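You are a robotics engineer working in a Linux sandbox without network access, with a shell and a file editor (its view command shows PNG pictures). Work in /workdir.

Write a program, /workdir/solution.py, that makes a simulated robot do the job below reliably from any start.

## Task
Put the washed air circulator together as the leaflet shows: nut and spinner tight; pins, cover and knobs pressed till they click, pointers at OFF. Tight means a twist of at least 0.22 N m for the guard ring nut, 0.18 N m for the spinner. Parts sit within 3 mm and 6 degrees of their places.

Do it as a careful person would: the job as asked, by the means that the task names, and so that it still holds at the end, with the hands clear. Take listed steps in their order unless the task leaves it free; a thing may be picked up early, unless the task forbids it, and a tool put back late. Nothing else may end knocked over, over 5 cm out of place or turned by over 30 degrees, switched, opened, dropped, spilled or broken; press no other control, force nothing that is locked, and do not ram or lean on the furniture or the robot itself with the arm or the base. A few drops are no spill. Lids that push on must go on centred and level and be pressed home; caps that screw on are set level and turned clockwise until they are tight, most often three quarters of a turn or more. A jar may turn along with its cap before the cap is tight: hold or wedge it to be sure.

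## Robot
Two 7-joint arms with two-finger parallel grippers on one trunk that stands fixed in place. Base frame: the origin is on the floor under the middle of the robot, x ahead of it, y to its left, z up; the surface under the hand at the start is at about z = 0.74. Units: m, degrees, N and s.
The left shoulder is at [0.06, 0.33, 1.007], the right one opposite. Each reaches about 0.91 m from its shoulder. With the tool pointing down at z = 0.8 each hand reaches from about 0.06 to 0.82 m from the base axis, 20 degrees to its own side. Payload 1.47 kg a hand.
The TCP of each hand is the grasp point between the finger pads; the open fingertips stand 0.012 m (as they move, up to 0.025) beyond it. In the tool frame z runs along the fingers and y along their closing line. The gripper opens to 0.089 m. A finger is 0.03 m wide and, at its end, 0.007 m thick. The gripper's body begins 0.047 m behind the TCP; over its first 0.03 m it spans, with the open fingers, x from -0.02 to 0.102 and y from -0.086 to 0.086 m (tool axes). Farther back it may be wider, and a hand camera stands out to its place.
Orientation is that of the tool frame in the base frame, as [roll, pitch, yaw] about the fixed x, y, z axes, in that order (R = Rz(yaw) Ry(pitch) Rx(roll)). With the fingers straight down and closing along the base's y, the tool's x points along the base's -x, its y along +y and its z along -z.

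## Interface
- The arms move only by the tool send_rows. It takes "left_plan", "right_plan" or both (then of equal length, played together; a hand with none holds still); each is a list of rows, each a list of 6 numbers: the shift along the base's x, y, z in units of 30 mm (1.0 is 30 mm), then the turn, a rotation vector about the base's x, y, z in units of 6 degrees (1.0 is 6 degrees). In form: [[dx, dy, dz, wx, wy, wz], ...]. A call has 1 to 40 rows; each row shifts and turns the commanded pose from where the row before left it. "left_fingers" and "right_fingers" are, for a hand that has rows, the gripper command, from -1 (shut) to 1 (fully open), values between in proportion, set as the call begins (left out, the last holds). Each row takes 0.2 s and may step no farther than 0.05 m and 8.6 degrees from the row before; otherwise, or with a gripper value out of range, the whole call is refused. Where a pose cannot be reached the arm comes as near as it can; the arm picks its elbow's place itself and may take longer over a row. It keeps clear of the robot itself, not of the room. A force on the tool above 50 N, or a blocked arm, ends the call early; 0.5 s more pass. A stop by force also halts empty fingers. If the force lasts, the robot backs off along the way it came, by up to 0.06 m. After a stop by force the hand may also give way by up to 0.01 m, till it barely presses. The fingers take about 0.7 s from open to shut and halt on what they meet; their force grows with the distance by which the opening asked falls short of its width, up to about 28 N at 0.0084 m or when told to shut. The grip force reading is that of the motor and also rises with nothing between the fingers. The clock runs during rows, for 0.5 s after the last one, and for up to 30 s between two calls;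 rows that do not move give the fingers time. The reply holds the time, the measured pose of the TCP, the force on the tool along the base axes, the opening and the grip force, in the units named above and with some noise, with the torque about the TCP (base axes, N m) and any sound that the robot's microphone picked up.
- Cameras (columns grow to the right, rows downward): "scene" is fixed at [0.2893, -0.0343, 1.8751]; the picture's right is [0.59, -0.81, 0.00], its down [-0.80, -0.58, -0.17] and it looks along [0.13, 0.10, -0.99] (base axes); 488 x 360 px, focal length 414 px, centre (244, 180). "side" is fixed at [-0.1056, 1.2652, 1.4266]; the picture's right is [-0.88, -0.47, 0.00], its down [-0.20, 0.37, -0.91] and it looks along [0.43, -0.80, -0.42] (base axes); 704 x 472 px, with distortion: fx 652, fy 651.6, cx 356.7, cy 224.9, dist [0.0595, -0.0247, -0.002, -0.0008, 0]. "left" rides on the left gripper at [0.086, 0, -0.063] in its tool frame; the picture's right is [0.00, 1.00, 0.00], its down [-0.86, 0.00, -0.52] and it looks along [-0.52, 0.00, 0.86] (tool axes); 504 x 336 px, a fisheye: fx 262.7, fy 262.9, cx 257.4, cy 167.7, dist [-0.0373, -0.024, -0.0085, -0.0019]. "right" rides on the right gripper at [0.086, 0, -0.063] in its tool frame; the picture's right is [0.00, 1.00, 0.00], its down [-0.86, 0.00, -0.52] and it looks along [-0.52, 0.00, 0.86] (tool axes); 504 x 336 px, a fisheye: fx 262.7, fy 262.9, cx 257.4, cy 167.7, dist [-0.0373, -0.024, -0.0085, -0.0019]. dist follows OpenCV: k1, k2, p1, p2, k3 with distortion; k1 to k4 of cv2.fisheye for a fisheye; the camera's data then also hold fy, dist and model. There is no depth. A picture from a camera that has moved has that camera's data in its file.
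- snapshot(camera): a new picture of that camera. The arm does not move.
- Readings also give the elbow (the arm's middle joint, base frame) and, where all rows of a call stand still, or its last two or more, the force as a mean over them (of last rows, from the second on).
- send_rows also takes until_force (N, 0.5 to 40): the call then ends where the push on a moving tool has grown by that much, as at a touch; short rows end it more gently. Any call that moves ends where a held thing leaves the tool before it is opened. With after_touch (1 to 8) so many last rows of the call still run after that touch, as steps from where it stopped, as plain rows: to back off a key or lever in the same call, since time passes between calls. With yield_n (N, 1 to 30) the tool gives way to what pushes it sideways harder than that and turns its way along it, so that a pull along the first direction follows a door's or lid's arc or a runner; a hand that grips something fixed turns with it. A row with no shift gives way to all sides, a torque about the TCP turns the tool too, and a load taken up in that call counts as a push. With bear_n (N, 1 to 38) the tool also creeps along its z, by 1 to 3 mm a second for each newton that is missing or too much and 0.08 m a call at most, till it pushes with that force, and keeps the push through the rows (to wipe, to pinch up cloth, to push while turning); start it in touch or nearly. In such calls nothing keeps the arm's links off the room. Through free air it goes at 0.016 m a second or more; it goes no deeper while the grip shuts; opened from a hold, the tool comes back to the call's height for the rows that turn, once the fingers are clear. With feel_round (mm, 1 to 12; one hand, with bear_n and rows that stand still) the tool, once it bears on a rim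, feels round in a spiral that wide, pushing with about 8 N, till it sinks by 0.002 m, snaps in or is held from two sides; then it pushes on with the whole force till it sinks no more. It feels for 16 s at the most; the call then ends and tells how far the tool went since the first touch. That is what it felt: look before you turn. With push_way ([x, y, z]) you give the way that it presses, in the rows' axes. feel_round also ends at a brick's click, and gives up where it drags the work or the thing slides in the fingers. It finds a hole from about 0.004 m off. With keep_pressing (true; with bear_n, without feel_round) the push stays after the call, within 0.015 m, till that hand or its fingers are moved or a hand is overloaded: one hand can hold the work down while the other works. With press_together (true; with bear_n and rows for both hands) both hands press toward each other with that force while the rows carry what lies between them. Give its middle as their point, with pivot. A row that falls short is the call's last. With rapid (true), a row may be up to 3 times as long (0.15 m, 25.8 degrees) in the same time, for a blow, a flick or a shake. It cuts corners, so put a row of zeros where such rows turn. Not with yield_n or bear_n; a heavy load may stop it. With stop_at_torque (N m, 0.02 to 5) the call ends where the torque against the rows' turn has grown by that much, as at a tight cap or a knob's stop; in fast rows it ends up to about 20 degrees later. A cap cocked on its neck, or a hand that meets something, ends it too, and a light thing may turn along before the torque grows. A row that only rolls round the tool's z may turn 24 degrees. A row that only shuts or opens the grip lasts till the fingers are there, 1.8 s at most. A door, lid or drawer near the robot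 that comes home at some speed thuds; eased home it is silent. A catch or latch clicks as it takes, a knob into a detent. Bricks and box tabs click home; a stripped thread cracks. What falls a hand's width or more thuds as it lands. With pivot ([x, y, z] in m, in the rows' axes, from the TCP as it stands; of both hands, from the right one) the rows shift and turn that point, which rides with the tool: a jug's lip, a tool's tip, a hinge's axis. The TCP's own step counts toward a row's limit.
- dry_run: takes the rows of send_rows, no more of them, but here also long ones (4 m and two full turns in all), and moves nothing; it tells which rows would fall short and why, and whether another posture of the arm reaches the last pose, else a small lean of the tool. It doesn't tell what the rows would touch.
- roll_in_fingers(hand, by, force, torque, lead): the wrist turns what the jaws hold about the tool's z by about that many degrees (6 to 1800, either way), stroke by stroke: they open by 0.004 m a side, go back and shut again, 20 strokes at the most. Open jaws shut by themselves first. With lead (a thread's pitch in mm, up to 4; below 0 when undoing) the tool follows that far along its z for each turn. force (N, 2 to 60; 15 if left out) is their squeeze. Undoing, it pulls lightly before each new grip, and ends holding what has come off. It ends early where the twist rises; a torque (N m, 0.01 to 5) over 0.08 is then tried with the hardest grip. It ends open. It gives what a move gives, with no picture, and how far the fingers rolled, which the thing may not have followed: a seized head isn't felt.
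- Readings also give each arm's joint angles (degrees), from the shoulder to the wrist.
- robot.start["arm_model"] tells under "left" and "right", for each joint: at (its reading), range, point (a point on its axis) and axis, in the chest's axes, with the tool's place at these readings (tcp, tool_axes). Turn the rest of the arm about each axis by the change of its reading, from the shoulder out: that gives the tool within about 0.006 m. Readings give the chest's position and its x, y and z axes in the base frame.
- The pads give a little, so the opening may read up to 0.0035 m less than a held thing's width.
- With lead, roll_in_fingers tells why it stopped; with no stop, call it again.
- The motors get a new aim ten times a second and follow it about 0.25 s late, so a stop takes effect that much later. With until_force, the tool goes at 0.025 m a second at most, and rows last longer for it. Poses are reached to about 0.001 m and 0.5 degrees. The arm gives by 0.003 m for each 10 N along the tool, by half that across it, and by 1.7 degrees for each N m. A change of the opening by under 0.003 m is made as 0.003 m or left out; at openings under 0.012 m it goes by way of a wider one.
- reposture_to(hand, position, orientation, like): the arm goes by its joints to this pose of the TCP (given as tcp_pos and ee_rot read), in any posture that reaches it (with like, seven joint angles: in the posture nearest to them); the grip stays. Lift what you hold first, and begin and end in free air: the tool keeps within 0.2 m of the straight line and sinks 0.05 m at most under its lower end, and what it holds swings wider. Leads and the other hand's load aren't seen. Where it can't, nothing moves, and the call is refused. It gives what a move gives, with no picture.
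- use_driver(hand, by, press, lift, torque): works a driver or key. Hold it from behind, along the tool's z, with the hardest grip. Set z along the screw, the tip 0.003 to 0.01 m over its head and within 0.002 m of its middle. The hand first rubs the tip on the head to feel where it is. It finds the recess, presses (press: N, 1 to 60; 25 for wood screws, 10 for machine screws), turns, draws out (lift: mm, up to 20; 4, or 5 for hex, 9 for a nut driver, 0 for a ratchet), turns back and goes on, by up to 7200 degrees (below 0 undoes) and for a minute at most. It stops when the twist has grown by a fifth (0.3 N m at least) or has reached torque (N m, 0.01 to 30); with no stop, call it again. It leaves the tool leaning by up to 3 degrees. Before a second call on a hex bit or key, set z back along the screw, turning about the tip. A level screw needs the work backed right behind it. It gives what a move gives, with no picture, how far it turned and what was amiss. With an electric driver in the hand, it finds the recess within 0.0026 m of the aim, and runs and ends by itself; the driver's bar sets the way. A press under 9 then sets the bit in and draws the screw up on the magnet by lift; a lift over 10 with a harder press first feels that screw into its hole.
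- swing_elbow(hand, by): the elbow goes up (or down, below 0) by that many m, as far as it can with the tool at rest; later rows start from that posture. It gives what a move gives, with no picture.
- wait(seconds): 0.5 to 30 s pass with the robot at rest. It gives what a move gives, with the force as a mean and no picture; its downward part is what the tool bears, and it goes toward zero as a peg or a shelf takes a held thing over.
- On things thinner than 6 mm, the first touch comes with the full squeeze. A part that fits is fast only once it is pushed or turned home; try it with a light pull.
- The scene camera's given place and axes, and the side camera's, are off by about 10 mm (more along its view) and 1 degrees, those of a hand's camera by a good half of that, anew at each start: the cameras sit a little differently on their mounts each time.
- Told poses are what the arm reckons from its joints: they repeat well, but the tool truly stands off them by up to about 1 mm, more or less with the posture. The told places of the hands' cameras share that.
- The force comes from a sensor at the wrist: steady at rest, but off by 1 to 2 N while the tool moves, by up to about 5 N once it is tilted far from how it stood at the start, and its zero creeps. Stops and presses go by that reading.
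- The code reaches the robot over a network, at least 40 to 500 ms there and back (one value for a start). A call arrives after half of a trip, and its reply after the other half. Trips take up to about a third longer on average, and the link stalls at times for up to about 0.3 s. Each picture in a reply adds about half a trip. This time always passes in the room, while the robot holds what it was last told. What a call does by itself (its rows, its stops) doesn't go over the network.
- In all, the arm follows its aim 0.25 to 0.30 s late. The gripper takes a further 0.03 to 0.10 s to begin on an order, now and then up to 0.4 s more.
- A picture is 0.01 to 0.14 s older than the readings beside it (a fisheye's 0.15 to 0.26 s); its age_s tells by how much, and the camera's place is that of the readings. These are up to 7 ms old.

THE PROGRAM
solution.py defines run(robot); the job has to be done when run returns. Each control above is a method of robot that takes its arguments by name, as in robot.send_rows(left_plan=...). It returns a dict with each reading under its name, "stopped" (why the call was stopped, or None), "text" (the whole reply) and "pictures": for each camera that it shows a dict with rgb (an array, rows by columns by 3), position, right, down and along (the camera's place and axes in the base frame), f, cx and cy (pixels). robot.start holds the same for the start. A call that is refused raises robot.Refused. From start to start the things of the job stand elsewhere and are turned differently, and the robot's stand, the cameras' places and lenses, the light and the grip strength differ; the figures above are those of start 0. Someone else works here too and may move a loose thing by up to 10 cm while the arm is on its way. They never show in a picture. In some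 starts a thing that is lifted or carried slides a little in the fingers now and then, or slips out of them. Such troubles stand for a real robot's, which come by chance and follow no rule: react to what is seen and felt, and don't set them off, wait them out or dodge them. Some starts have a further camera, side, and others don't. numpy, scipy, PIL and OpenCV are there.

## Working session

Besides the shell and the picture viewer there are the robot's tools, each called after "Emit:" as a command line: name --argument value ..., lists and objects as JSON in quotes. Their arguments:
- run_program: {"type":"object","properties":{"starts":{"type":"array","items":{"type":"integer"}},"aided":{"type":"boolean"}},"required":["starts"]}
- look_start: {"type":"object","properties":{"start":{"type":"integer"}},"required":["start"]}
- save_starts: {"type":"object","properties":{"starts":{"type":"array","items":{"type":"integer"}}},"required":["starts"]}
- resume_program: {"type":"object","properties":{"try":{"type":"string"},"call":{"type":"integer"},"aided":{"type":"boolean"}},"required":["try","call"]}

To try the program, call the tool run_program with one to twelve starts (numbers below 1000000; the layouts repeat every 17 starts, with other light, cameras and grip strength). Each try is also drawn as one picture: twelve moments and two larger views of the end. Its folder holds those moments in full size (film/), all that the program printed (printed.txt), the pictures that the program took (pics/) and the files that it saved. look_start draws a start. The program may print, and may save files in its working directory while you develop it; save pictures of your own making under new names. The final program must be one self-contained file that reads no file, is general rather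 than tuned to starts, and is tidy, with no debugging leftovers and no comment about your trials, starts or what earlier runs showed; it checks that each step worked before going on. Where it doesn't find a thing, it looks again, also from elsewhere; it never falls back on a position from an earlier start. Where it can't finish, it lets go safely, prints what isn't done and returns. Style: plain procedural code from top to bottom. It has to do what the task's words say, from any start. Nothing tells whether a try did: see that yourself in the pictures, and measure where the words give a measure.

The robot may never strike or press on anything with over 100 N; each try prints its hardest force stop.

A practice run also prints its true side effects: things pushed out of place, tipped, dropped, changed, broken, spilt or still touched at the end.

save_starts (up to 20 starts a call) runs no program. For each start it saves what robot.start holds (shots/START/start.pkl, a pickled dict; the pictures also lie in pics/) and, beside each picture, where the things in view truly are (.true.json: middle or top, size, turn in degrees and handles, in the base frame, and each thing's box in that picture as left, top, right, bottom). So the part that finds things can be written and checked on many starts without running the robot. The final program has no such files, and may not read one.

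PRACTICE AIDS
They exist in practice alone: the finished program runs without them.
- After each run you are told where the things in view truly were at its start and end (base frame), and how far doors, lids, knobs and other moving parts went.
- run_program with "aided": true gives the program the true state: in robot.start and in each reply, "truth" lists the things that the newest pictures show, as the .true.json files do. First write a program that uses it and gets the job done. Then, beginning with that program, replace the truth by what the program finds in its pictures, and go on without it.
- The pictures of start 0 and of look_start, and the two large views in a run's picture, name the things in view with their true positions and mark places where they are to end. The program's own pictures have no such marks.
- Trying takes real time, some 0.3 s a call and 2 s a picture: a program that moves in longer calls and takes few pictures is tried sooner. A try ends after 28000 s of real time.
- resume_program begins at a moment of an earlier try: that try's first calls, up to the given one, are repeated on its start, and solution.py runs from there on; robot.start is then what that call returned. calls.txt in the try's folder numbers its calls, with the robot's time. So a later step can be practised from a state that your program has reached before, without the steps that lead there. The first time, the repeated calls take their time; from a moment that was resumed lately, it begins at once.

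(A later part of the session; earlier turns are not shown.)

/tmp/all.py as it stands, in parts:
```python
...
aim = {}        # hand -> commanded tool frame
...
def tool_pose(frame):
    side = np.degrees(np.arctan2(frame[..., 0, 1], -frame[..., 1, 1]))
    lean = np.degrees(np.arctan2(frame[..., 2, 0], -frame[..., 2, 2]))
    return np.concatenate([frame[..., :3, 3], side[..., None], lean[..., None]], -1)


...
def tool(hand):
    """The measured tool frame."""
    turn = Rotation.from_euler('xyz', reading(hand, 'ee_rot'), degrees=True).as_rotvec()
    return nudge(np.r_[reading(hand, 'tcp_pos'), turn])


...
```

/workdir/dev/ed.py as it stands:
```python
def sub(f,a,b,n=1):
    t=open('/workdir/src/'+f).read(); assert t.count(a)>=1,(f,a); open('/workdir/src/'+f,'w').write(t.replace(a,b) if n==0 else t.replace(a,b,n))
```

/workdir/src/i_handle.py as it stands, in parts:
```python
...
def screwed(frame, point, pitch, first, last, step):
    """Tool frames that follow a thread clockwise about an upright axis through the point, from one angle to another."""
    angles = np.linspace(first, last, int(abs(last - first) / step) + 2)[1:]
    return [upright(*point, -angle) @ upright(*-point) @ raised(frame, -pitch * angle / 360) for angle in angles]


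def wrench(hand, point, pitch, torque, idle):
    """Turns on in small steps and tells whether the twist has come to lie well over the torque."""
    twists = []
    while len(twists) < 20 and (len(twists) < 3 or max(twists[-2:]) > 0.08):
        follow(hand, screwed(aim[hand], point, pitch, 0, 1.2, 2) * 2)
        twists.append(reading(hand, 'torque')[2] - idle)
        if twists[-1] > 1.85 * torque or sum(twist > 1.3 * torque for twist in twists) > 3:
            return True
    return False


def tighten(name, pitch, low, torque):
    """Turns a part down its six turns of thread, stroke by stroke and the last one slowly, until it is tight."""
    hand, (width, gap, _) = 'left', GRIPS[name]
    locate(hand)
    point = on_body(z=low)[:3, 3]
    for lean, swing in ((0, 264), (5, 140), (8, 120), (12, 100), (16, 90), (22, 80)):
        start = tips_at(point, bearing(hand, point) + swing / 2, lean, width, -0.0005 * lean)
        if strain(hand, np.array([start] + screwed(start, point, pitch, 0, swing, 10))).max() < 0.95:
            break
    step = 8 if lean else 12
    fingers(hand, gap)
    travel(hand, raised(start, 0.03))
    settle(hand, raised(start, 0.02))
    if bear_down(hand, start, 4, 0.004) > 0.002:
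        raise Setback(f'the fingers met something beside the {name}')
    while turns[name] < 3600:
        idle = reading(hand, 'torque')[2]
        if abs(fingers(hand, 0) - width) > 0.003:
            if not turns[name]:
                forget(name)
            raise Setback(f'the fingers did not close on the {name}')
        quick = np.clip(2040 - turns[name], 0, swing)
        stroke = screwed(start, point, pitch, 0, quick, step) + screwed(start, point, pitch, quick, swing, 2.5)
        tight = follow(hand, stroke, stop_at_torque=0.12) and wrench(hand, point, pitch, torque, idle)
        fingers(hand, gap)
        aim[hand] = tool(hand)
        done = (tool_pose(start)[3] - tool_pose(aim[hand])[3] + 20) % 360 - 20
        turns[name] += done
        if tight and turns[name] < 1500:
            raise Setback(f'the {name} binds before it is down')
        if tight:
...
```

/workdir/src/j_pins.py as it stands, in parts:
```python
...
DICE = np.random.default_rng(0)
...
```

```bash
cd /workdir && cat src/j_pins.py src/k_job.py; cat dev/tail.py dev/mk.sh dev/ed.py dev/v.py dev/res.py
```

```text
# ---------------------------------------------------------------- the pins

PINS = [name for name in PARTS if kind(name) == 'pin']
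HEAD = 0.020 * UP
DICE = np.random.default_rng(0)


def sockets():
    return [frame for name, frame in where.items() if kind(name) == 'socket']


def pin_hand(name):
    return 'left' if where[name][1, 3] > 0.15 else 'right'


def study_pins(name):
    """Looks closely at a pin, and at the sockets and other pins that lie near it."""
    hand = pin_hand(name)
    call_on(hand)
    point = apply(where[name], HEAD)
    views = [look(hand, point, 0.17, turn, lean) for turn, lean in ((40, 48), (-40, 48), (0, 22))]
    for socket in [thing for thing in where if kind(thing) == 'socket' and length(where[thing][:3, 3] - point) < 0.1]:
        frame, share = fit('socket', where[socket], views, SLIDE, (5, 3, 2))
        if share > 0.5:
            where[socket] = frame
    for near in [pin for pin in set(PINS) - fixed if pin in where and length(apply(where[pin], HEAD) - point) < 0.07]:
        head = apply(where[near], HEAD)
        guesses = [lying(upright(*head[:2], floor(head), yaw)) for yaw in range(0, 360, 30)]
        guesses += [raised(frame, 0.003) for frame in sockets() if length((frame[:3, 3] - head)[:2]) < 0.02]
        frame, share = max((refit('pin', guess, views, (8, 5, 3, 2)) for guess in guesses), key=lambda found: found[1])
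        if share > 0.4:
            where[near] = frame
        elif near == name:
            del where[name]
            raise Setback('the pin is not where it was')


def level(frame):
    """The frame of a lying pin without its tilt and roll."""
    head = apply(frame, HEAD)
    return lying(upright(*head[:2], head[2] - 0.007, heading(frame[:3, 2])))


def slanted_grips():
    """Tool frames, in a lying pin's frame, that take its head from so far behind that it can be turned upright."""
    grips = [tips_at(np.array([0.002, 0, 0.0015]), 180, lean, 0.014, -0.015) for lean in (57, 62, 52)]
    return inverse(lying(np.eye(4))) @ np.array(grips)


def any_grip(hand, name):
    """The tool frame, width and depth that get round a lying pin best, whichever way it then sits in the fingers."""
    ring = toward(np.arange(0, 360, 30.0))
    skin = apply(where[name], np.vstack([(0.007 if z > 0.012 else 0.00275) * ring + z * UP for z in np.arange(0.00025, 0.027, 0.00325)]))
    head, way = apply(where[name], HEAD), heading(where[name][:3, 2])
    options = []
    for _ in range(1200):
        turn = DICE.choice([DICE.uniform(0, 360), 90 * DICE.integers(4)])
        lean, deep = DICE.choice([0, DICE.uniform(0, 45)]), DICE.choice([0.0055, 0.003, -0.0015], p=[0.5, 0.3, 0.2])
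        frame = tips_at(head - deep * UP, way + turn, lean, 0.02.uniform(-0.018, 0.014 - lean / 2000))
        points, middle, tip = apply(inverse(frame), skin), apply(inverse(frame), head + max(0.002 - deep, 0) * UP), fingertip(0.02)
        cover = min(0.015 - abs(middle[0]), tip - middle[2])
        if cover > 0.0012:
            across = points[(abs(points[:, 0]) < 0.0165) & (points[:, 2] < tip + 0.003), 1]
            width = max(np.ptp(across), 0.014)
            frame = frame @ upright(y=(across.max() + across.min()) / 2, z=tip - fingertip(width))
            weakness = 0.4 * abs(np.sin(np.radians(2 * turn))) + 0.1 * abs(np.sin(np.radians(turn))) + 0.3 * (deep < 0) - 60 * min(cover, 0.005)
            options.append((weakness + lean / 200 + burden(crowding(frame, width, width + 0.004, [name], 0.003)), frame, width, deep))
    frames = np.array([option[1] for option in options])
    return options[np.argmin(0.5 * burden(strain(hand, frames)) + [option[0] for option in options])][1:]


def lay_out(name):
    """Takes a lying pin from wherever it is and lays it in the open, with its stem pointing away from the right arm."""
    hand = pin_hand(name)
    frame, width, deep = any_grip(hand, name)
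    grip, slanted = inverse(level(where[name])) @ frame, slanted_grips()[0]
    points = [apply(where['tray 1'], (x, y, 0.004)) for x in (-0.03, 0.02, 0.07) for y in (-0.07, 0, 0.07)]
    turns_off = np.array([0, 15, -15, 30, -30, 60, -60, 90, -90, 135, -135, 180])
    spots = np.array([lying(upright(*point, bearing('right', point) + 180 + turn)) for point in points for turn in turns_off])
    costs = 3 * burden(strain(hand, spots @ grip), crowding(spots @ grip, width, width + 0.02, [name]))
    costs += np.minimum(burden(strain('right', spots @ slanted), crowding(spots @ slanted, 0.014, 0.04, [name])), 8)
    spot = spots[np.argmin(costs + np.tile(abs(turns_off), len(points)) / 30)]
    call_on(hand)
    fingers(hand, width + 0.004)
    travel(hand, raised(frame, 0.04))
    grasp(hand, name, frame, width, deep + 0.0028, 0.002)
    lift(hand, 0.03)
    travel(hand, raised(spot @ grip, 0.025))
    settle(hand, raised(spot @ grip, 0.012))
    bear_down(hand, raised(spot @ grip, -0.004), 2)
    let_go(hand, spot)


def stand_up(name):
    """Stands a lying pin in a free socket."""
    taken = [frame[:3, 3] for pin, frame in where.items() if pin in PINS and stands(frame)]
    free = [frame for frame in sockets() if all(length(frame[:3, 3] - point) > 0.015 for point in taken)]
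    seats = np.vstack([all_round(raised(frame, 0.010)) for frame in free])
    for _ in range(3):
        measured, where[name] = where[name], level(where[name])
        cost, hand, grip, seat = choose(name, slanted_grips(), seats, ['right'])
        if cost < 3.2 and abs(measured[2, 2]) < 0.08:
            pick(hand, name, grip)
            insert(hand, seat, 0.006, 0.0025)
            return let_go(hand, raised(seat, -0.007))
        where[name] = measured
        lay_out(name)
        study_pins(name)
    raise Setback('the pin does not come to lie in the open')


def next_pin(name):
    """Gives the name to the handiest loose pin: one that stands, else the one with most room round it."""
    find(name)
    ring = 0.02 * toward(np.arange(0, 360, 30.0))
    best = max((pin for pin in PINS if pin in where and pin not in fixed),
               key=lambda pin: stands(where[pin]) + np.minimum(clearance(apply(where[pin], HEAD) + ring, [pin]), 0.01).mean())
    where[best], where[name] = where[name], where[best]


# ---------------------------------------------------------------- the steps of the leaflet

def install(name, seats, depth, slack=0.002, force=0):
    """Takes a part from where it was last seen to one of its seats, given in the body's frame, and pushes it on with a force."""
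    _, hand, grip, seat = choose(name, upright_grips(kind(name)), where['body'] @ seats)
    if not hand:
        raise Setback(f'there is no way to take the {kind(name)}')
    seat = inverse(where['body']) @ seat
    locate(hand)
    pick(hand, name, grip)
    seat, clicks = where['body'] @ seat, link['clicks']
    insert(hand, seat, depth, slack)
    if force:
        bear_down(hand, raised(tool(hand), -0.012), force)
        seat = raised(seat, (load(hand) - seat)[2, 3])
    if link['clicks'] > clicks:
        fast.add(name)
    fixed.add(name)
    let_go(hand, seat)


def fit_knob(name):
    seat = upright(*STEMS[int(name[-1]) - 1], 0.028)[None]
    if name not in fixed:
        find(name)
        install(name, seat, 0.010)
    for _ in range(3):
        if name in fast:
            return
        view = look(link['hand'], apply(where[name], 0.017 * UP), 0.16, 0, 40)
        frame, share = read_pointer(where[name], view)
        if max(share, fit('knob', where[name], [view])[1]) < 0.35:
            forget(name)
            raise Setback('the knob is not on its stem')
        if share < 0.5 or abs(heading((inverse(where['body']) @ frame)[:3, 0])) < 4:
            return press(name)
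        where[name] = frame
        install(name, seat, 0.010)
    raise Setback('the knob does not point at OFF')


def fit_rear_guard(name):
    if name not in fixed:
        find(name)
        install(name, upright(z=0.100)[None], 0.018)
    frame, share = fit(name, where[name], two_views(link['hand'], 0.12), FLAT)
    if share < 0.4:
        raise Setback('the rear guard is not seen on its place')
    where[name] = frame


def fit_nut(name):
    if name not in turns:
        find(name)
        install(name, all_round(upright(z=0.110)), 0.008)
        turns[name] = 0
    tighten(name, 0.0013, 0.109, 0.22)
    where[name] = on_body(z=0.103)


def fit_impeller(name):
    if name not in fixed:
        find(name)
        install(name, all_round(upright(z=0.124)), 0.037)


def fit_spinner(name):
    if name not in turns:
        find(name)
        install(name, all_round(upright(z=0.157)), 0.004, 0.0015)
        turns[name] = 0
    tighten(name, 0.0012, 0.155, 0.18)
    where[name] = on_body(z=0.150)


def fit_front_guard(name):
    seat = inverse(where['body']) @ raised(where['rear guard'], 0.036)
    lugs = [(x, y, 0) for x, y in LUGS]
    if name not in fixed:
        find(name)
        install(name, seat[None], 0.005)
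    for allowed in (0.0022, 0.0026, 0.003):
        frame, share = fit(name, where[name], two_views(link['hand'], 0.14), FLAT)
        if share < 0.4:
            raise Setback('the front guard is not seen on its place')
        where[name] = frame
        if length(apply(frame, lugs) - apply(where['body'] @ seat, lugs)).max() < allowed:
            return
        install(name, seat[None], 0.005)
    raise Setback('the lugs of the guards do not meet')


def fit_pin(name):
    if name not in fixed:
        next_pin(name)
        study_pins(name)
        if not stands(where[name]):
            stand_up(name)
            study_pins(name)
        if not stands(where[name]):
            raise Setback('the pin does not stand in its socket')
        seat = inverse(where['body']) @ where['front guard'] @ upright(*LUGS[PINS.index(name)], 0.006)
        install(name, all_round(seat), 0.003, 0.0015, 20)
    if name not in fast:
        press(name)


def fit_cover(name):
    if name not in fixed:
        find(name)
        install(name, all_round(inverse(where['body']) @ raised(where['front guard'], 0.048)), 0.006, 0.004)
    if name not in fast:
        press(name)


# ---------------------------------------------------------------- the job

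def put_back(hand):
    """Returns the held part to where it was taken."""
    back = where[held[hand][0]] @ inverse(held[hand][1])
    lift(hand, 0.02)
    travel(hand, raised(back, 0.03))
    settle(hand, raised(back, 0.015))
    bear_down(hand, raised(back, -0.004))
    let_go(hand)


def recover():
    """Frees the hand at work after a setback."""
    hand = link['hand']
    aim[hand] = tool(hand)
    if holds(hand):
        return put_back(hand)
    if hand in held:
        forget(held.pop(hand)[0])
    if room(hand, aim[hand]) < 0.02:
        fingers(hand, min(reading(hand, 'opening') + 0.006, WIDE))
        lift(hand, 0.03)


def set_down():
    """Lowers a part that is still held onto whatever lies below it, and lets go."""
    hand = link['hand']
    if holds(hand):
        glide(hand, raised(aim[hand], TABLE - load(hand)[2, 3]), step=0.005, until_force=4)
        let_go(hand)


def persist(step, *arguments, tries=7):
    """Does a step, and after a setback frees the hand and does it again. Tells whether it worked."""
    for attempt in range(tries):
        try:
            if attempt:
                recover()
            step(*arguments)
            return True
        except (Setback, link['robot'].Refused) as trouble:
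            print(f'Setback: {trouble}')
    return False


def run(robot):
    link.update(robot=robot, hand='left')
    note(robot.start)
    fixed.add('body')
    for hand in HANDS:
        aim[hand], mount[hand] = tool(hand), np.zeros(6)
    ready = persist(find_body, tries=2) and all(persist(calibrate, hand) and persist(survey, hand) for hand in HANDS)
    steps = {'knob 1': fit_knob, 'knob 2': fit_knob, 'rear guard': fit_rear_guard, 'nut': fit_nut, 'impeller': fit_impeller,
             'spinner': fit_spinner, 'front guard': fit_front_guard, **dict.fromkeys(PINS, fit_pin), 'cover': fit_cover}
    for name in list(steps):
        if not (ready and persist(steps[name], name)):
            break
        del steps[name]
    if steps and ready:
        persist(recover, tries=2)
        persist(set_down, tries=1)
    for hand in HANDS if ready else ():
        persist(park, hand, tries=2)
    print('Not done: ' + ', '.join(steps) if steps else 'The air circulator is put together.')


# ======================= development log (not part of the program)
import pickle, functools, time, traceback
DEV = dict(log=open('log.txt', 'w'), snaps=[], depth=0, truth=[], calls=0)
np.set_printoptions(precision=1, suppress=True, linewidth=200)
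DEV_NAMES={'fan body':'body','rear guard':'rear guard','fan impeller':'impeller','front guard':'front guard','guard ring nut':'nut','spinner':'spinner','centre cover':'cover','locking pin':'pin','control knob':'knob','guard tray':'tray','blade tray':'tray'}
def dlog(*a):
    print('%6.1f'%link['reply'].get('time_s',0) if 'reply' in link else '', '#%d'%DEV['calls'], ' '*DEV['depth'], *a, file=DEV['log']); DEV['log'].flush()
def dtruth(k,F):
    out=[]; k={'pointer':'knob','rim':'rear guard'}.get(k,k)
    for t in DEV['truth']:
        if DEV_NAMES.get(t['name'])!=k: continue
        c=np.array(t['centre'],float); h={'body':.161,'rear guard':.041,'front guard':.054,'knob':.0165,'nut':.014,'spinner':.018,'cover':.018,'impeller':.026,'pin':.027,'tray':.02}[k]
        off={'body':0.025,'rear guard':-0.0043,'front guard':0.009,'impeller':-0.0033}.get(k,0)
        mine=apply(F,[-off,0,h/2]); out.append((length(mine-c),'err %s true %s yaw %s/%.0f tilt %s/%.0f'%((mine-c)*1000,t['centre'],t['yaw'],heading(F[:3,2]) if F[2,2]<0.7 else heading(F[:3,0])-90,t['tilt'],np.degrees(np.arccos(np.clip(F[2,2],-1,1))))))
    return min(out)[1] if out else ''
def dpose(F):
    p=tool_pose(F); return '(%.4f %.4f %.4f s%.0f l%.0f)'%tuple(p)
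class DevRobot:
    def __init__(s,r): s.r=r; s.start=r.start; s.Refused=r.Refused
    def __getattr__(s,n):
        def f(**kw):
            DEV['calls']+=1
            r=getattr(s.r,n)(**kw)
            if n=='snapshot':
                p=dict(r['pictures'][kw['camera']]); DEV['truth']=r.get('truth') or []
                p.update(read={k:v for k,v in link['reply'].items() if k not in('pictures','text','truth')},truth=r.get('truth'),hand=kw['camera'],mount={h:m.copy() for h,m in mount.items()},where=dict(where),held=dict(held),call=DEV['calls'],fixed=set(fixed),bench=link.get('bench'),fast=set(fast),turns=dict(turns))
                p['rgb']=cv2.imencode('.jpg',p['rgb'],[cv2.IMWRITE_JPEG_QUALITY,97,cv2.IMWRITE_JPEG_SAMPLING_FACTOR,cv2.IMWRITE_JPEG_SAMPLING_FACTOR_444])[1]
                with open('snaps.pks','ab') as g: pickle.dump(p,g)
                return r
            h=kw.get('hand') or ('left' if 'left_plan' in kw else 'right'); old=link['reply']; link['reply']=r
            ex={k:v for k,v in r.items() if k not in('stopped','text','time_s','chest position','chest axes','truth','pictures','stops so far') and not k.startswith(('left','right','stopped in'))}
            opts={k:v for k,v in kw.items() if not k.endswith('_plan') and k not in('hand','position','orientation','like')}
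            dlog('.',n[:4],h[0],len(kw.get(h+'_plan',[])),opts or '',dpose(tool(h)),'F',r.get(h+'_mean force',r[h+'_wrist_force']),'Tz',r[h+'_torque'][2],'o',r[h+'_opening'],'q3 %.0f q7 %.0f'%tuple(r[h+'_joint angles'][i] for i in(2,6)),(r['stopped'] or '')[:150],ex or '')
            link['reply']=old
            return r
        return f
def dwrap(n,after=None):
    f=globals().get(n)
    if f is None: return
    @functools.wraps(f)
    def g(*a,**k):
        quiet=n in('fit','refit','choose')
        if not quiet: dlog('>',n,*[x for x in a if isinstance(x,(str,int,float))])
        DEV['depth']+=1
        try: r=f(*a,**k)
        except Exception as e: dlog('!',n,repr(e)); raise
        finally: DEV['depth']-=1
        if after: after(r,*a,**k)
        return r
    globals()[n]=g
def dfit(r,name,frame,views,*a,**k):
    if not DEV.get('mute'): dlog('fit',name,'moved',(r[0]-frame)[:3,3]*1000,'share %.2f'%r[1],dtruth(kind(name),r[0]))
def dmute(n):
    f=globals()[n]
    def g(*a,**k):
        DEV['mute']=True
        try: return f(*a,**k)
        finally: DEV['mute']=False
    globals()[n]=g
dmute('sightings'); dmute('best_spot'); dmute('study_pins')
dwrap('study_pins',lambda r,n: [dlog('  ',p,dtruth('pin',where[p])) for p in PINS if p in where and p not in fixed])
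dwrap('any_grip',lambda r,*a: dlog('  grip',dpose(r[0]),r[1:],'crowd',crowding(r[0],r[1],r[1]+0.004,[a[1]],0.003),'strain',strain(a[0],r[0])))
dwrap('fit',dfit)
dwrap('choose',lambda r,*a,**k: dlog('choose',a[0],'cost %.2f'%r[0],*([r[1],dpose(where[a[0]]@r[2]),dpose(r[3]@r[2])] if r[1] else [])))
dwrap('survey',lambda r,*a,**k: dlog('  seen',*['%s(%.0f,%.0f)'%(n,*(1000*apply(inverse(where['body']),where[n][:3,3])[:2])) for n in PARTS if n in where and n not in fixed]))
dwrap('calibrate',lambda r,h: dlog('  mount',mount[h]*1000))
dwrap('regard',lambda r,h,**k: dlog('  in hand',held[h][1][:3,3]*1000,dtruth(kind(held[h][0]),load(h))))
for n in [n for n in list(globals()) if n.startswith('fit_')]+'pick insert let_go press tighten install find recover put_back stand_up lay_out locate grasp examine'.split(): dwrap(n)
dev_run=run
def run(robot):
    try: dev_run(DevRobot(robot))
    except Exception as e:
        dlog(traceback.format_exc()); print(repr(e))
cd /workdir; cat src/[a-z]_*.py dev/tail.py $@ > solution.py; python -c "import ast;ast.parse(open('solution.py').read())"
def sub(f,a,b,n=1):
    t=open('/workdir/src/'+f).read(); assert t.count(a)>=1,(f,a); open('/workdir/src/'+f,'w').write(t.replace(a,b) if n==0 else t.replace(a,b,n))
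import sys,pickle,glob,types,time,json,os
import numpy as np,cv2
src=''.join(open(f).read() for f in sorted(glob.glob('/workdir/src/[a-z]_*.py')))
s=types.ModuleType('s'); exec(compile(src,'/tmp/all.py','exec'),s.__dict__); open('/tmp/all.py','w').write(src)
np.set_printoptions(precision=2,suppress=True,linewidth=200)
def load(d):
    P=pickle.load(open(d+'/snaps.pkl','rb')); S=int(d.rstrip('/').split('start')[-1])
    st=pickle.load(open(f'/workdir/shots/{S%17}/start.pkl','rb')); s.link['robot']=types.SimpleNamespace(start=st)
    V={}
    for n,p in P.items():
        h=p.get('hand','right'); s.note(p['read']); V[n]=s.view_of(h,p); V[n]['raw']=p['rgb']
    for h in s.HANDS: s.mount[h]=np.zeros(6)
    s.where.clear()
    return V
def overlay(v,name,frame,size=420,window=2,pad=8):
    pts,pix,ac,n=s.match(v,name,frame,window)
    tc=s.inverse(s.eye(v))@frame
    allp=s.edges(s.kind(name),s.inverse(tc)[:3,3])[0]; allp=allp[s.in_sight(v,s.apply(frame,allp))]
    if len(allp)<2: return np.zeros((size,size,3),np.uint8)
    U=s.project(v,s.apply(tc,allp)); u=s.project(v,s.apply(tc,pts))
    lo,hi=U.min(0)-pad,U.max(0)+pad; k=min(size/(hi-lo).max(),9); lo=(lo+hi)/2-size/k/2
    im=cv2.warpAffine(v['rgb'],np.array([[k,0,-lo[0]*k],[0,k,-lo[1]*k]]),(size,size),flags=cv2.INTER_CUBIC)
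    im=np.clip(im*min(2.0,235/max(np.percentile(im,99),1)),0,255).astype(np.uint8)
    for a in U: cv2.circle(im,tuple(np.round((a-lo)*k).astype(int)),1,(255,0,255),-1)
    for a,b in zip(u,pix): cv2.circle(im,tuple(np.round((a-lo)*k).astype(int)),1,(255,0,0) if np.linalg.norm(a-b)>0.8 else (0,255,0),-1)
    return np.ascontiguousarray(im[::-1,::-1])
def label(im,t): cv2.putText(im,str(t),(4,im.shape[0]-6),0,0.5,(255,255,0),1); return im
def sheet(ims,f='/tmp/a.png',w=4):
    ims=list(ims)
    while len(ims)%w: ims.append(np.zeros_like(ims[0]))
    cv2.imwrite(f,np.vstack([np.hstack(ims[i:i+w]) for i in range(0,len(ims),w)])[...,::-1])
def xyw(F): return np.r_[F[:3,3]*1000,s.heading(F[:3,0])]
from scipy.spatial.transform import Rotation
NAMES={'fan body':'body','rear guard':'rear guard','fan impeller':'impeller','front guard':'front guard','guard ring nut':'nut','spinner':'spinner','centre cover':'cover','locking pin':'pin','control knob':'knob','guard tray':'tray','blade tray':'tray'}
def truth_frames(T):
    out=[]
    for t in T:
        k=NAMES.get(t['name'])
        if not k: continue
        c=np.array(t['centre'],float); yaw=t['yaw']+90; z=t['foot_top_z'][0]
        off={'body':0.025,'rear guard':-0.0043,'front guard':0.009}.get(k,0)
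        F=s.upright(c[0],c[1],z,yaw)@s.upright(off)
        if k=='pin' and t['tilt']>45:
            F=s.upright(*c,t['yaw'])@s.nudge(np.r_[0,0,0,0,np.radians(t['tilt']),0])@s.upright(z=-0.0135)
        out.append((k,F,t))
    return out
def calibrate(V,hands='LR'):
    for H in hands:
        vs=[V[f'{H}cal{i}'] for i in range(6)]
        B=[F for k,F,t in truth_frames(vs[2]['truth']) if k=='body'][0]
        F,q=s.fit('body',B,vs,s.FLAT,(20,14,9,6,4,3,2,2),calibrate=True); s.where['body']=F
def loadp(d):
    if not os.path.exists(d): d=glob.glob('/workdir/runs/%03d_start%s'%(int(d.split(':')[0]),d.split(':')[1]))[0]
    S=int(d.rstrip('/').split('start')[-1]); s.link['robot']=types.SimpleNamespace(start=pickle.load(open(f'/workdir/shots/{S%17}/start.pkl','rb')))
    P={}
    with open(d+'/snaps.pks','rb') as f:
        while True:
            try: p=pickle.load(f)
            except EOFError: break
            P[p['call']]=p
    return P
def use(p):
    p=dict(p,rgb=cv2.imdecode(p['rgb'],1)); s.note(p['read']); v=s.view_of(p['hand'],p); v['raw']=p['rgb']
    for k in ('mount','where','held','fixed'): getattr(s,k).clear(); getattr(s,k).update(p[k])
    s.link['bench']=p.get('bench',p['where'].get('body'))
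    return v
def nearest_truth(v,k,F):
    G=[g for kk,g,_ in truth_frames(v['truth'] or []) if kk==k]
    return min(G,key=lambda g:s.length((g-F)[:3,3])) if G else None
# python res.py RUN:START SNAPCALL body.py  -> solution.py that restores the state of that snapshot and runs body's go()
import sys,pickle,base64,subprocess
from v import *
P=loadp(sys.argv[1]); p=P[int(sys.argv[2])]; st=s.link['robot'].start
def plain(x):
    if isinstance(x,np.ndarray): return 'np.array(%r)'%x.tolist()
    if isinstance(x,dict): return '{'+', '.join('%r: %s'%(k,plain(v)) for k,v in x.items())+'}'
    if isinstance(x,(tuple,list)): return '('+''.join(plain(v)+', ' for v in x)+')'
    if isinstance(x,(np.floating,np.integer)): return repr(x.item())
    return repr(x)
state={k:p.get(k) for k in('mount','where','held','fixed','fast','turns','bench','extra')}
state['start']={k:st[k] for k in('chest position','arm_model')}
txt='\nSTATE = '+plain(state)+'\n'+open(sys.argv[3]).read()+'''
def run(robot):
    r=DevRobot(robot); now=robot.start; r.start=dict(now,**STATE['start']); link['robot']=r; note(now); link['bench']=STATE['bench']
    for k in('mount','where','held','fixed','fast','turns'): globals()[k].update(STATE[k])
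    for k,v in (STATE['extra'] or {}).items(): globals()[k].update(v)
    for h in HANDS: aim[h]=tool(h)
    try: go()
    except Exception as e:
        dlog(traceback.format_exc()); print(repr(e))
'''
open('/tmp/extra.py','w').write(txt); subprocess.run(['sh','/workdir/dev/mk.sh','/tmp/extra.py'])
```

```bash
cd /workdir && rm -rf src_old22 && cp -r src src_old22 && cd dev && cat > /tmp/p1.py <<'EOF'
from ed import sub
sub('j_pins.py', "lean, 0.02.uniform(", "lean, 0.02, DICE.uniform(")
sub('i_handle.py', "int(abs(last - first) / step) + 2)[1:]\n", "int(abs(last - first) / step) + 2)\n")
sub('i_handle.py', "screwed(aim[hand], point, pitch, 0, 1.2, 2) * 2)", "screwed(aim[hand], point, pitch, 0, 1.2, 2)[1:] * 2)")
sub('i_handle.py', "np.array([start] + screwed(start, point, pitch, 0, swing, 10))", "np.array(screwed(start, point, pitch, 0, swing, 10))")
sub('i_handle.py', "stroke = screwed(start, point, pitch, 0, quick, step) + screwed(start, point, pitch, quick, swing, 2.5)",
    "stroke = screwed(start, point, pitch, 0, quick, step)[1:] + screwed(start, point, pitch, quick, swing, 2.5)[1:]")
sub('i_handle.py', """        aim[hand] = tool(hand)
        done = (tool_pose(start)[3] - tool_pose(aim[hand])[3] + 20) % 360 - 20""", """        done = (tool_pose(start)[3] - tool_pose(tool(hand))[3] + 20) % 360 - 20""")
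EOF
python /tmp/p1.py; sed -i "s/'q3 %.0f q7 %.0f'%tuple(r\[h+'_joint angles'\]\[i\] for i in(2,6)),/'q3 %.0f q7 %.0f'%tuple(r[h+'_joint angles'][i] for i in(2,6)),'ey %.3f'%r[h+'_elbow'][1],/" tail.py; grep -n "ey %" tail.py | cut -c1-100; cat t25.py t19.py t9.py t26.py; grep -v " \. " ../runs/022_start8/log.txt | sed -n 1,200p | cut -c1-170 | grep -n -i "rear" | head -30
```

```text
35:            dlog('.',n[:4],h[0],len(kw.get(h+'_plan',[])),opts or '',dpose(tool(h)),'F',r.get(h+'
# python t25.py RUN:START name call...   overlays of the model (held or where) on pictures
from v import *
P=loadp(sys.argv[1]); name=sys.argv[2]; ims=[]
for c in sys.argv[3:]:
    v=use(P[int(c)]); h=v['hand']; F=s.load(h) if h in s.held and s.held[h][0]==name else s.where[name]
    G=nearest_truth(v,s.kind(name),F)
    ims.append(label(overlay(v,name,F,size=560),'%s est'%c))
sheet(ims,w=min(3,len(ims)))
from t9 import *
for S in map(int,sys.argv[1:]):
    setup(S); print('layout',S); B=s.where['body']
    for n,z in (('rear guard',.1),('nut',.103),('impeller',.124),('spinner',.15),('front guard',.136)): s.where[n]=B@s.upright(z=z)
    for i in (1,2): s.where[f'knob {i}']=B@s.upright(*s.STEMS[i-1],0.026)
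    P={n:s.where.pop(n) for n in s.PINS}
    for so in range(3):
      for l in range(3):
        s.where['pin 1']=s.raised(s.where[f'socket {so}'],0.003); t=time.time()
        c,h,g,seat=s.choose('pin 1',s.upright_grips('pin'),s.all_round(s.where['front guard']@s.upright(*s.LUGS[l],0.001)))
        if not h: print('  NONE'); continue
        A,Bq=s.where['pin 1']@g,seat@g
        if so!=1: print('  socket',so,'lug',l,'%.2f'%c,h.ljust(5),pp(A),pp(Bq),'strain %.2f %.2f'%(s.strain(h,A),s.strain(h,Bq)),'crowd',s.crowding(np.array([A,Bq]),0.014,0.022,['pin 1']),'%.1fs'%(time.time()-t))
    seats=np.vstack([s.all_round(s.raised(f,0.010)) for f in s.sockets()])
    for x in (-0.03,0.02,0.07):
      for y in (-0.07,0,0.07):
        p=s.apply(s.where['tray 1'],(x,y,0.004)); s.where['pin 1']=s.lying(s.upright(*p,s.bearing('right',p)+180))
        c,h,g,seat=s.choose('pin 1',s.slanted_grips(),seats,['right'])
        A,Bq=s.where['pin 1']@g,seat@g
        if y==0: print('  stage',x,y,'%.2f'%c,pp(A),pp(Bq),'strain %.2f %.2f'%(s.strain(h,A),s.strain(h,Bq)),'crowd',s.crowding(np.array([A,Bq]),0.014,0.022,['pin 1']))
from v import *
from lay import L
def setup(S):
    s.link['robot']=types.SimpleNamespace(start=pickle.load(open(f'/workdir/shots/{S}/start.pkl','rb'))); s.note(s.link['robot'].start); s.where.clear(); s.fixed.clear()
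    T=[t for ts in L[S].values() for t in ts]; cnt={}
    for k,F,t in truth_frames(T):
        if k=='tray': n='tray %d'%(t['name']=='guard tray')
        elif k in('knob','pin'): cnt[k]=cnt.get(k,0)+1; n=f'{k} {cnt[k]}'
        else: n=k
        s.where[n]=F
    s.link['bench']=s.where['body']
    for i,a in enumerate(s.SOCKETS): s.where[f'socket {i}']=s.where['tray 1']@s.upright(*a,0.004)
def pp(F): return '(%.3f %.3f %.3f s%.0f l%.0f)'%tuple(s.tool_pose(F))
if __name__=='__main__':
  for S in map(int,sys.argv[1:]):
    setup(S); print('layout',S)
    for n,seats in (('knob 1',s.upright(*s.STEMS[0],0.028)[None]),('knob 2',s.upright(*s.STEMS[1],0.028)[None]),('rear guard',s.upright(z=0.1)[None]),('nut',s.all_round(s.upright(z=.11))),('impeller',s.all_round(s.upright(z=.124))),('spinner',s.all_round(s.upright(z=.157))),('front guard',s.upright(z=.136)[None]),('cover',s.all_round(s.upright(z=.184)))):
        t=time.time(); k=s.kind(n); r=s.choose(n,s.upright_grips(k),s.where['body']@seats,s.GRIPS[k][1])
        if len(r)<2: print('  ',n,'NONE'); continue
        c,h,g,seat=r; A,B=s.where[n]@g,seat@g
        print('  ',n.ljust(12),'%.2f'%c,h.ljust(5),pp(A),pp(B),'strain %.2f %.2f'%(s.strain(h,A),s.strain(h,B)),'crowd',s.crowding(np.array([A,B]),s.GRIPS[k][1],[n]),'%.1fs'%(time.time()-t)); s.where[n]=seat
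from v import *
R=[]
for d in sorted(glob.glob('../runs/02[02]_start*')):
    P=loadp(d)
    for c,p in P.items():
        if p['hand']!='right' or p['bench'] is None: continue
        s.note(p['read']); s.link['bench']=p['bench']; j=s.reading('right','joint angles'); sp,J=s.posture('right',s.tool('right'))
        g=s.wall_gap('right',J); e=s.reading('right','elbow')[1]-p['bench'][1,3]+0.497
        R.append((j[2],j[1],g*1000,e*1000,(e-g)*1000))
R=np.array(R); 
for lo,hi in((-60,-25),(-25,-12),(-12,-5),(-5,5),(5,12),(12,25),(25,60)):
  for a,b in((-60,-10),(-10,10),(10,70)):
    m=(R[:,0]>=lo)&(R[:,0]<hi)&(R[:,1]>=a)&(R[:,1]<b)
    if m.any(): print('q3',lo,hi,'q2',a,b,m.sum(),'dev mean %.0f min %.0f max %.0f'%(R[m,4].mean(),R[m,4].min(),R[m,4].max()),'min gap %.0f'%R[m,3].min())
6:  36.2 #24    seen rear guard(6,347) impeller(-102,201)
12:  80.8 #55    seen rear guard(5,347) front guard(23,-343) impeller(-102,200) cover(-91,-150) spinner(-38,-199) knob 1(-172,-84) knob 2(-142,-236) nut(76,-170) pin 1(-157,
17:  94.5 #61      seen rear guard(5,347) front guard(23,-343) impeller(-102,200) cover(-91,-150) spinner(-38,-199) knob 1(-142,-235) knob 2(-172,-86) nut(75,-170) pin 1(-15
48: 204.0 #143      seen rear guard(5,347) front guard(23,-343) impeller(-101,200) cover(-91,-150) spinner(-38,-198) knob 2(-172,-84) nut(76,-170) pin 1(-157,-426) pin 2(-19
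95: 351.2 #247  > fit_rear_guard rear guard
96: 351.2 #247   > find rear guard
99: 357.5 #252      seen rear guard(7,347) front guard(22,-343) impeller(-100,201) cover(-91,-150) spinner(-39,-198) nut(75,-170) pin 1(-158,-426) pin 2(-195,-271) pin 3(-12
100: 357.5 #252   > install rear guard 0.018
101: 357.5 #252    choose rear guard cost 0.00 left (0.4086 0.5432 0.8010 s50 l0) (0.4076 0.2010 0.8970 s45 l0)
104: 368.5 #258    > pick left rear guard
105: 375.8 #263     fit rear guard moved [0.1 0.3 0. ] share 0.60 err [1.4 1.2 0.5] true [0.477, 0.487, 0.764] yaw -90.0/-83 tilt 0/0
106: 375.8 #263     > grasp left rear guard 0.0075
108: 385.2 #272      fit rear guard moved [ 0.7  0.1 -1.3] share 0.45 err [ 1.   0.7 -0.8] true [0.478, 0.488, 0.764] yaw -89.0/-84 tilt 0/1
112: 393.9 #275      fit rear guard moved [0.1 0.8 0.4] share 0.50 err [ 1.3  0.8 -0.2] true [0.474, 0.139, 0.892] yaw -95.0/-87 tilt 1/0
113: 393.9 #275      fit rear guard moved [0.1 0.8 4.6] share 0.49 err [ 1.2  0.9 -0. ] true [0.474, 0.139, 0.892] yaw -95.0/-87 tilt 1/1
114: 393.9 #275      fit rear guard moved [0.2 0.9 8.3] share 0.52 err [ 1.4  1.  -0.4] true [0.474, 0.139, 0.892] yaw -95.0/-87 tilt 1/0
117: 405.9 #287      fit rear guard moved [ 0.3 -0.7  3.1] share 0.56 err [1.4 0.2 0.5] true [0.473, 0.139, 0.868] yaw -97.0/-89 tilt 1/1
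118: 405.9 #287      fit rear guard moved [ 0.3 -0.6  7.2] share 0.57 err [1.5 0.3 0.7] true [0.473, 0.139, 0.868] yaw -97.0/-88 tilt 1/1
119: 405.9 #287      fit rear guard moved [ 0.2 -0.7 11.2] share 0.55 err [1.4 0.2 0.6] true [0.473, 0.139, 0.868] yaw -97.0/-89 tilt 1/1
122: 454.5 #325   fit rear guard moved [7.  3.4 0. ] share 0.20 err [ -0.6 -12.2 -11.5] true [0.482, 0.155, 0.872] yaw -71.0/-89 tilt 26/0
123: 454.5 #325   ! fit_rear_guard Setback('the rear guard is not seen on its place')
125: 454.5 #325  > fit_rear_guard rear guard
126: 466.0 #331   fit rear guard moved [6.1 4.9 0. ] share 0.18 err [ -1.6 -10.7 -11.5] true [0.482, 0.155, 0.872] yaw -71.0/-89 tilt 26/0
127: 466.0 #331   ! fit_rear_guard Setback('the rear guard is not seen on its place')
129: 466.0 #331  > fit_rear_guard rear guard
130: 477.5 #337   fit rear guard moved [6.2 4.8 0. ] share 0.19 err [ -1.4 -10.8 -11.5] true [0.482, 0.155, 0.872] yaw -71.0/-89 tilt 26/0
131: 477.5 #337   ! fit_rear_guard Setback('the rear guard is not seen on its place')
133: 477.5 #337  > fit_rear_guard rear guard
134: 489.0 #343   fit rear guard moved [6.9 6.1 0. ] share 0.15 err [ -0.7  -9.4 -11.5] true [0.482, 0.155, 0.872] yaw -71.0/-88 tilt 26/0
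135: 489.0 #343   ! fit_rear_guard Setback('the rear guard is not seen on its place')Traceback (most recent call last):
  File "/tmp/p1.py", line 1, in <module>
    from ed import sub
ModuleNotFoundError: No module named 'ed'
```

```bash
cd /workdir/dev && cp /tmp/p1.py p.py && python p.py && python t25.py 22:8 'rear guard' 263 272 275 287
```

```text
(no output)
```

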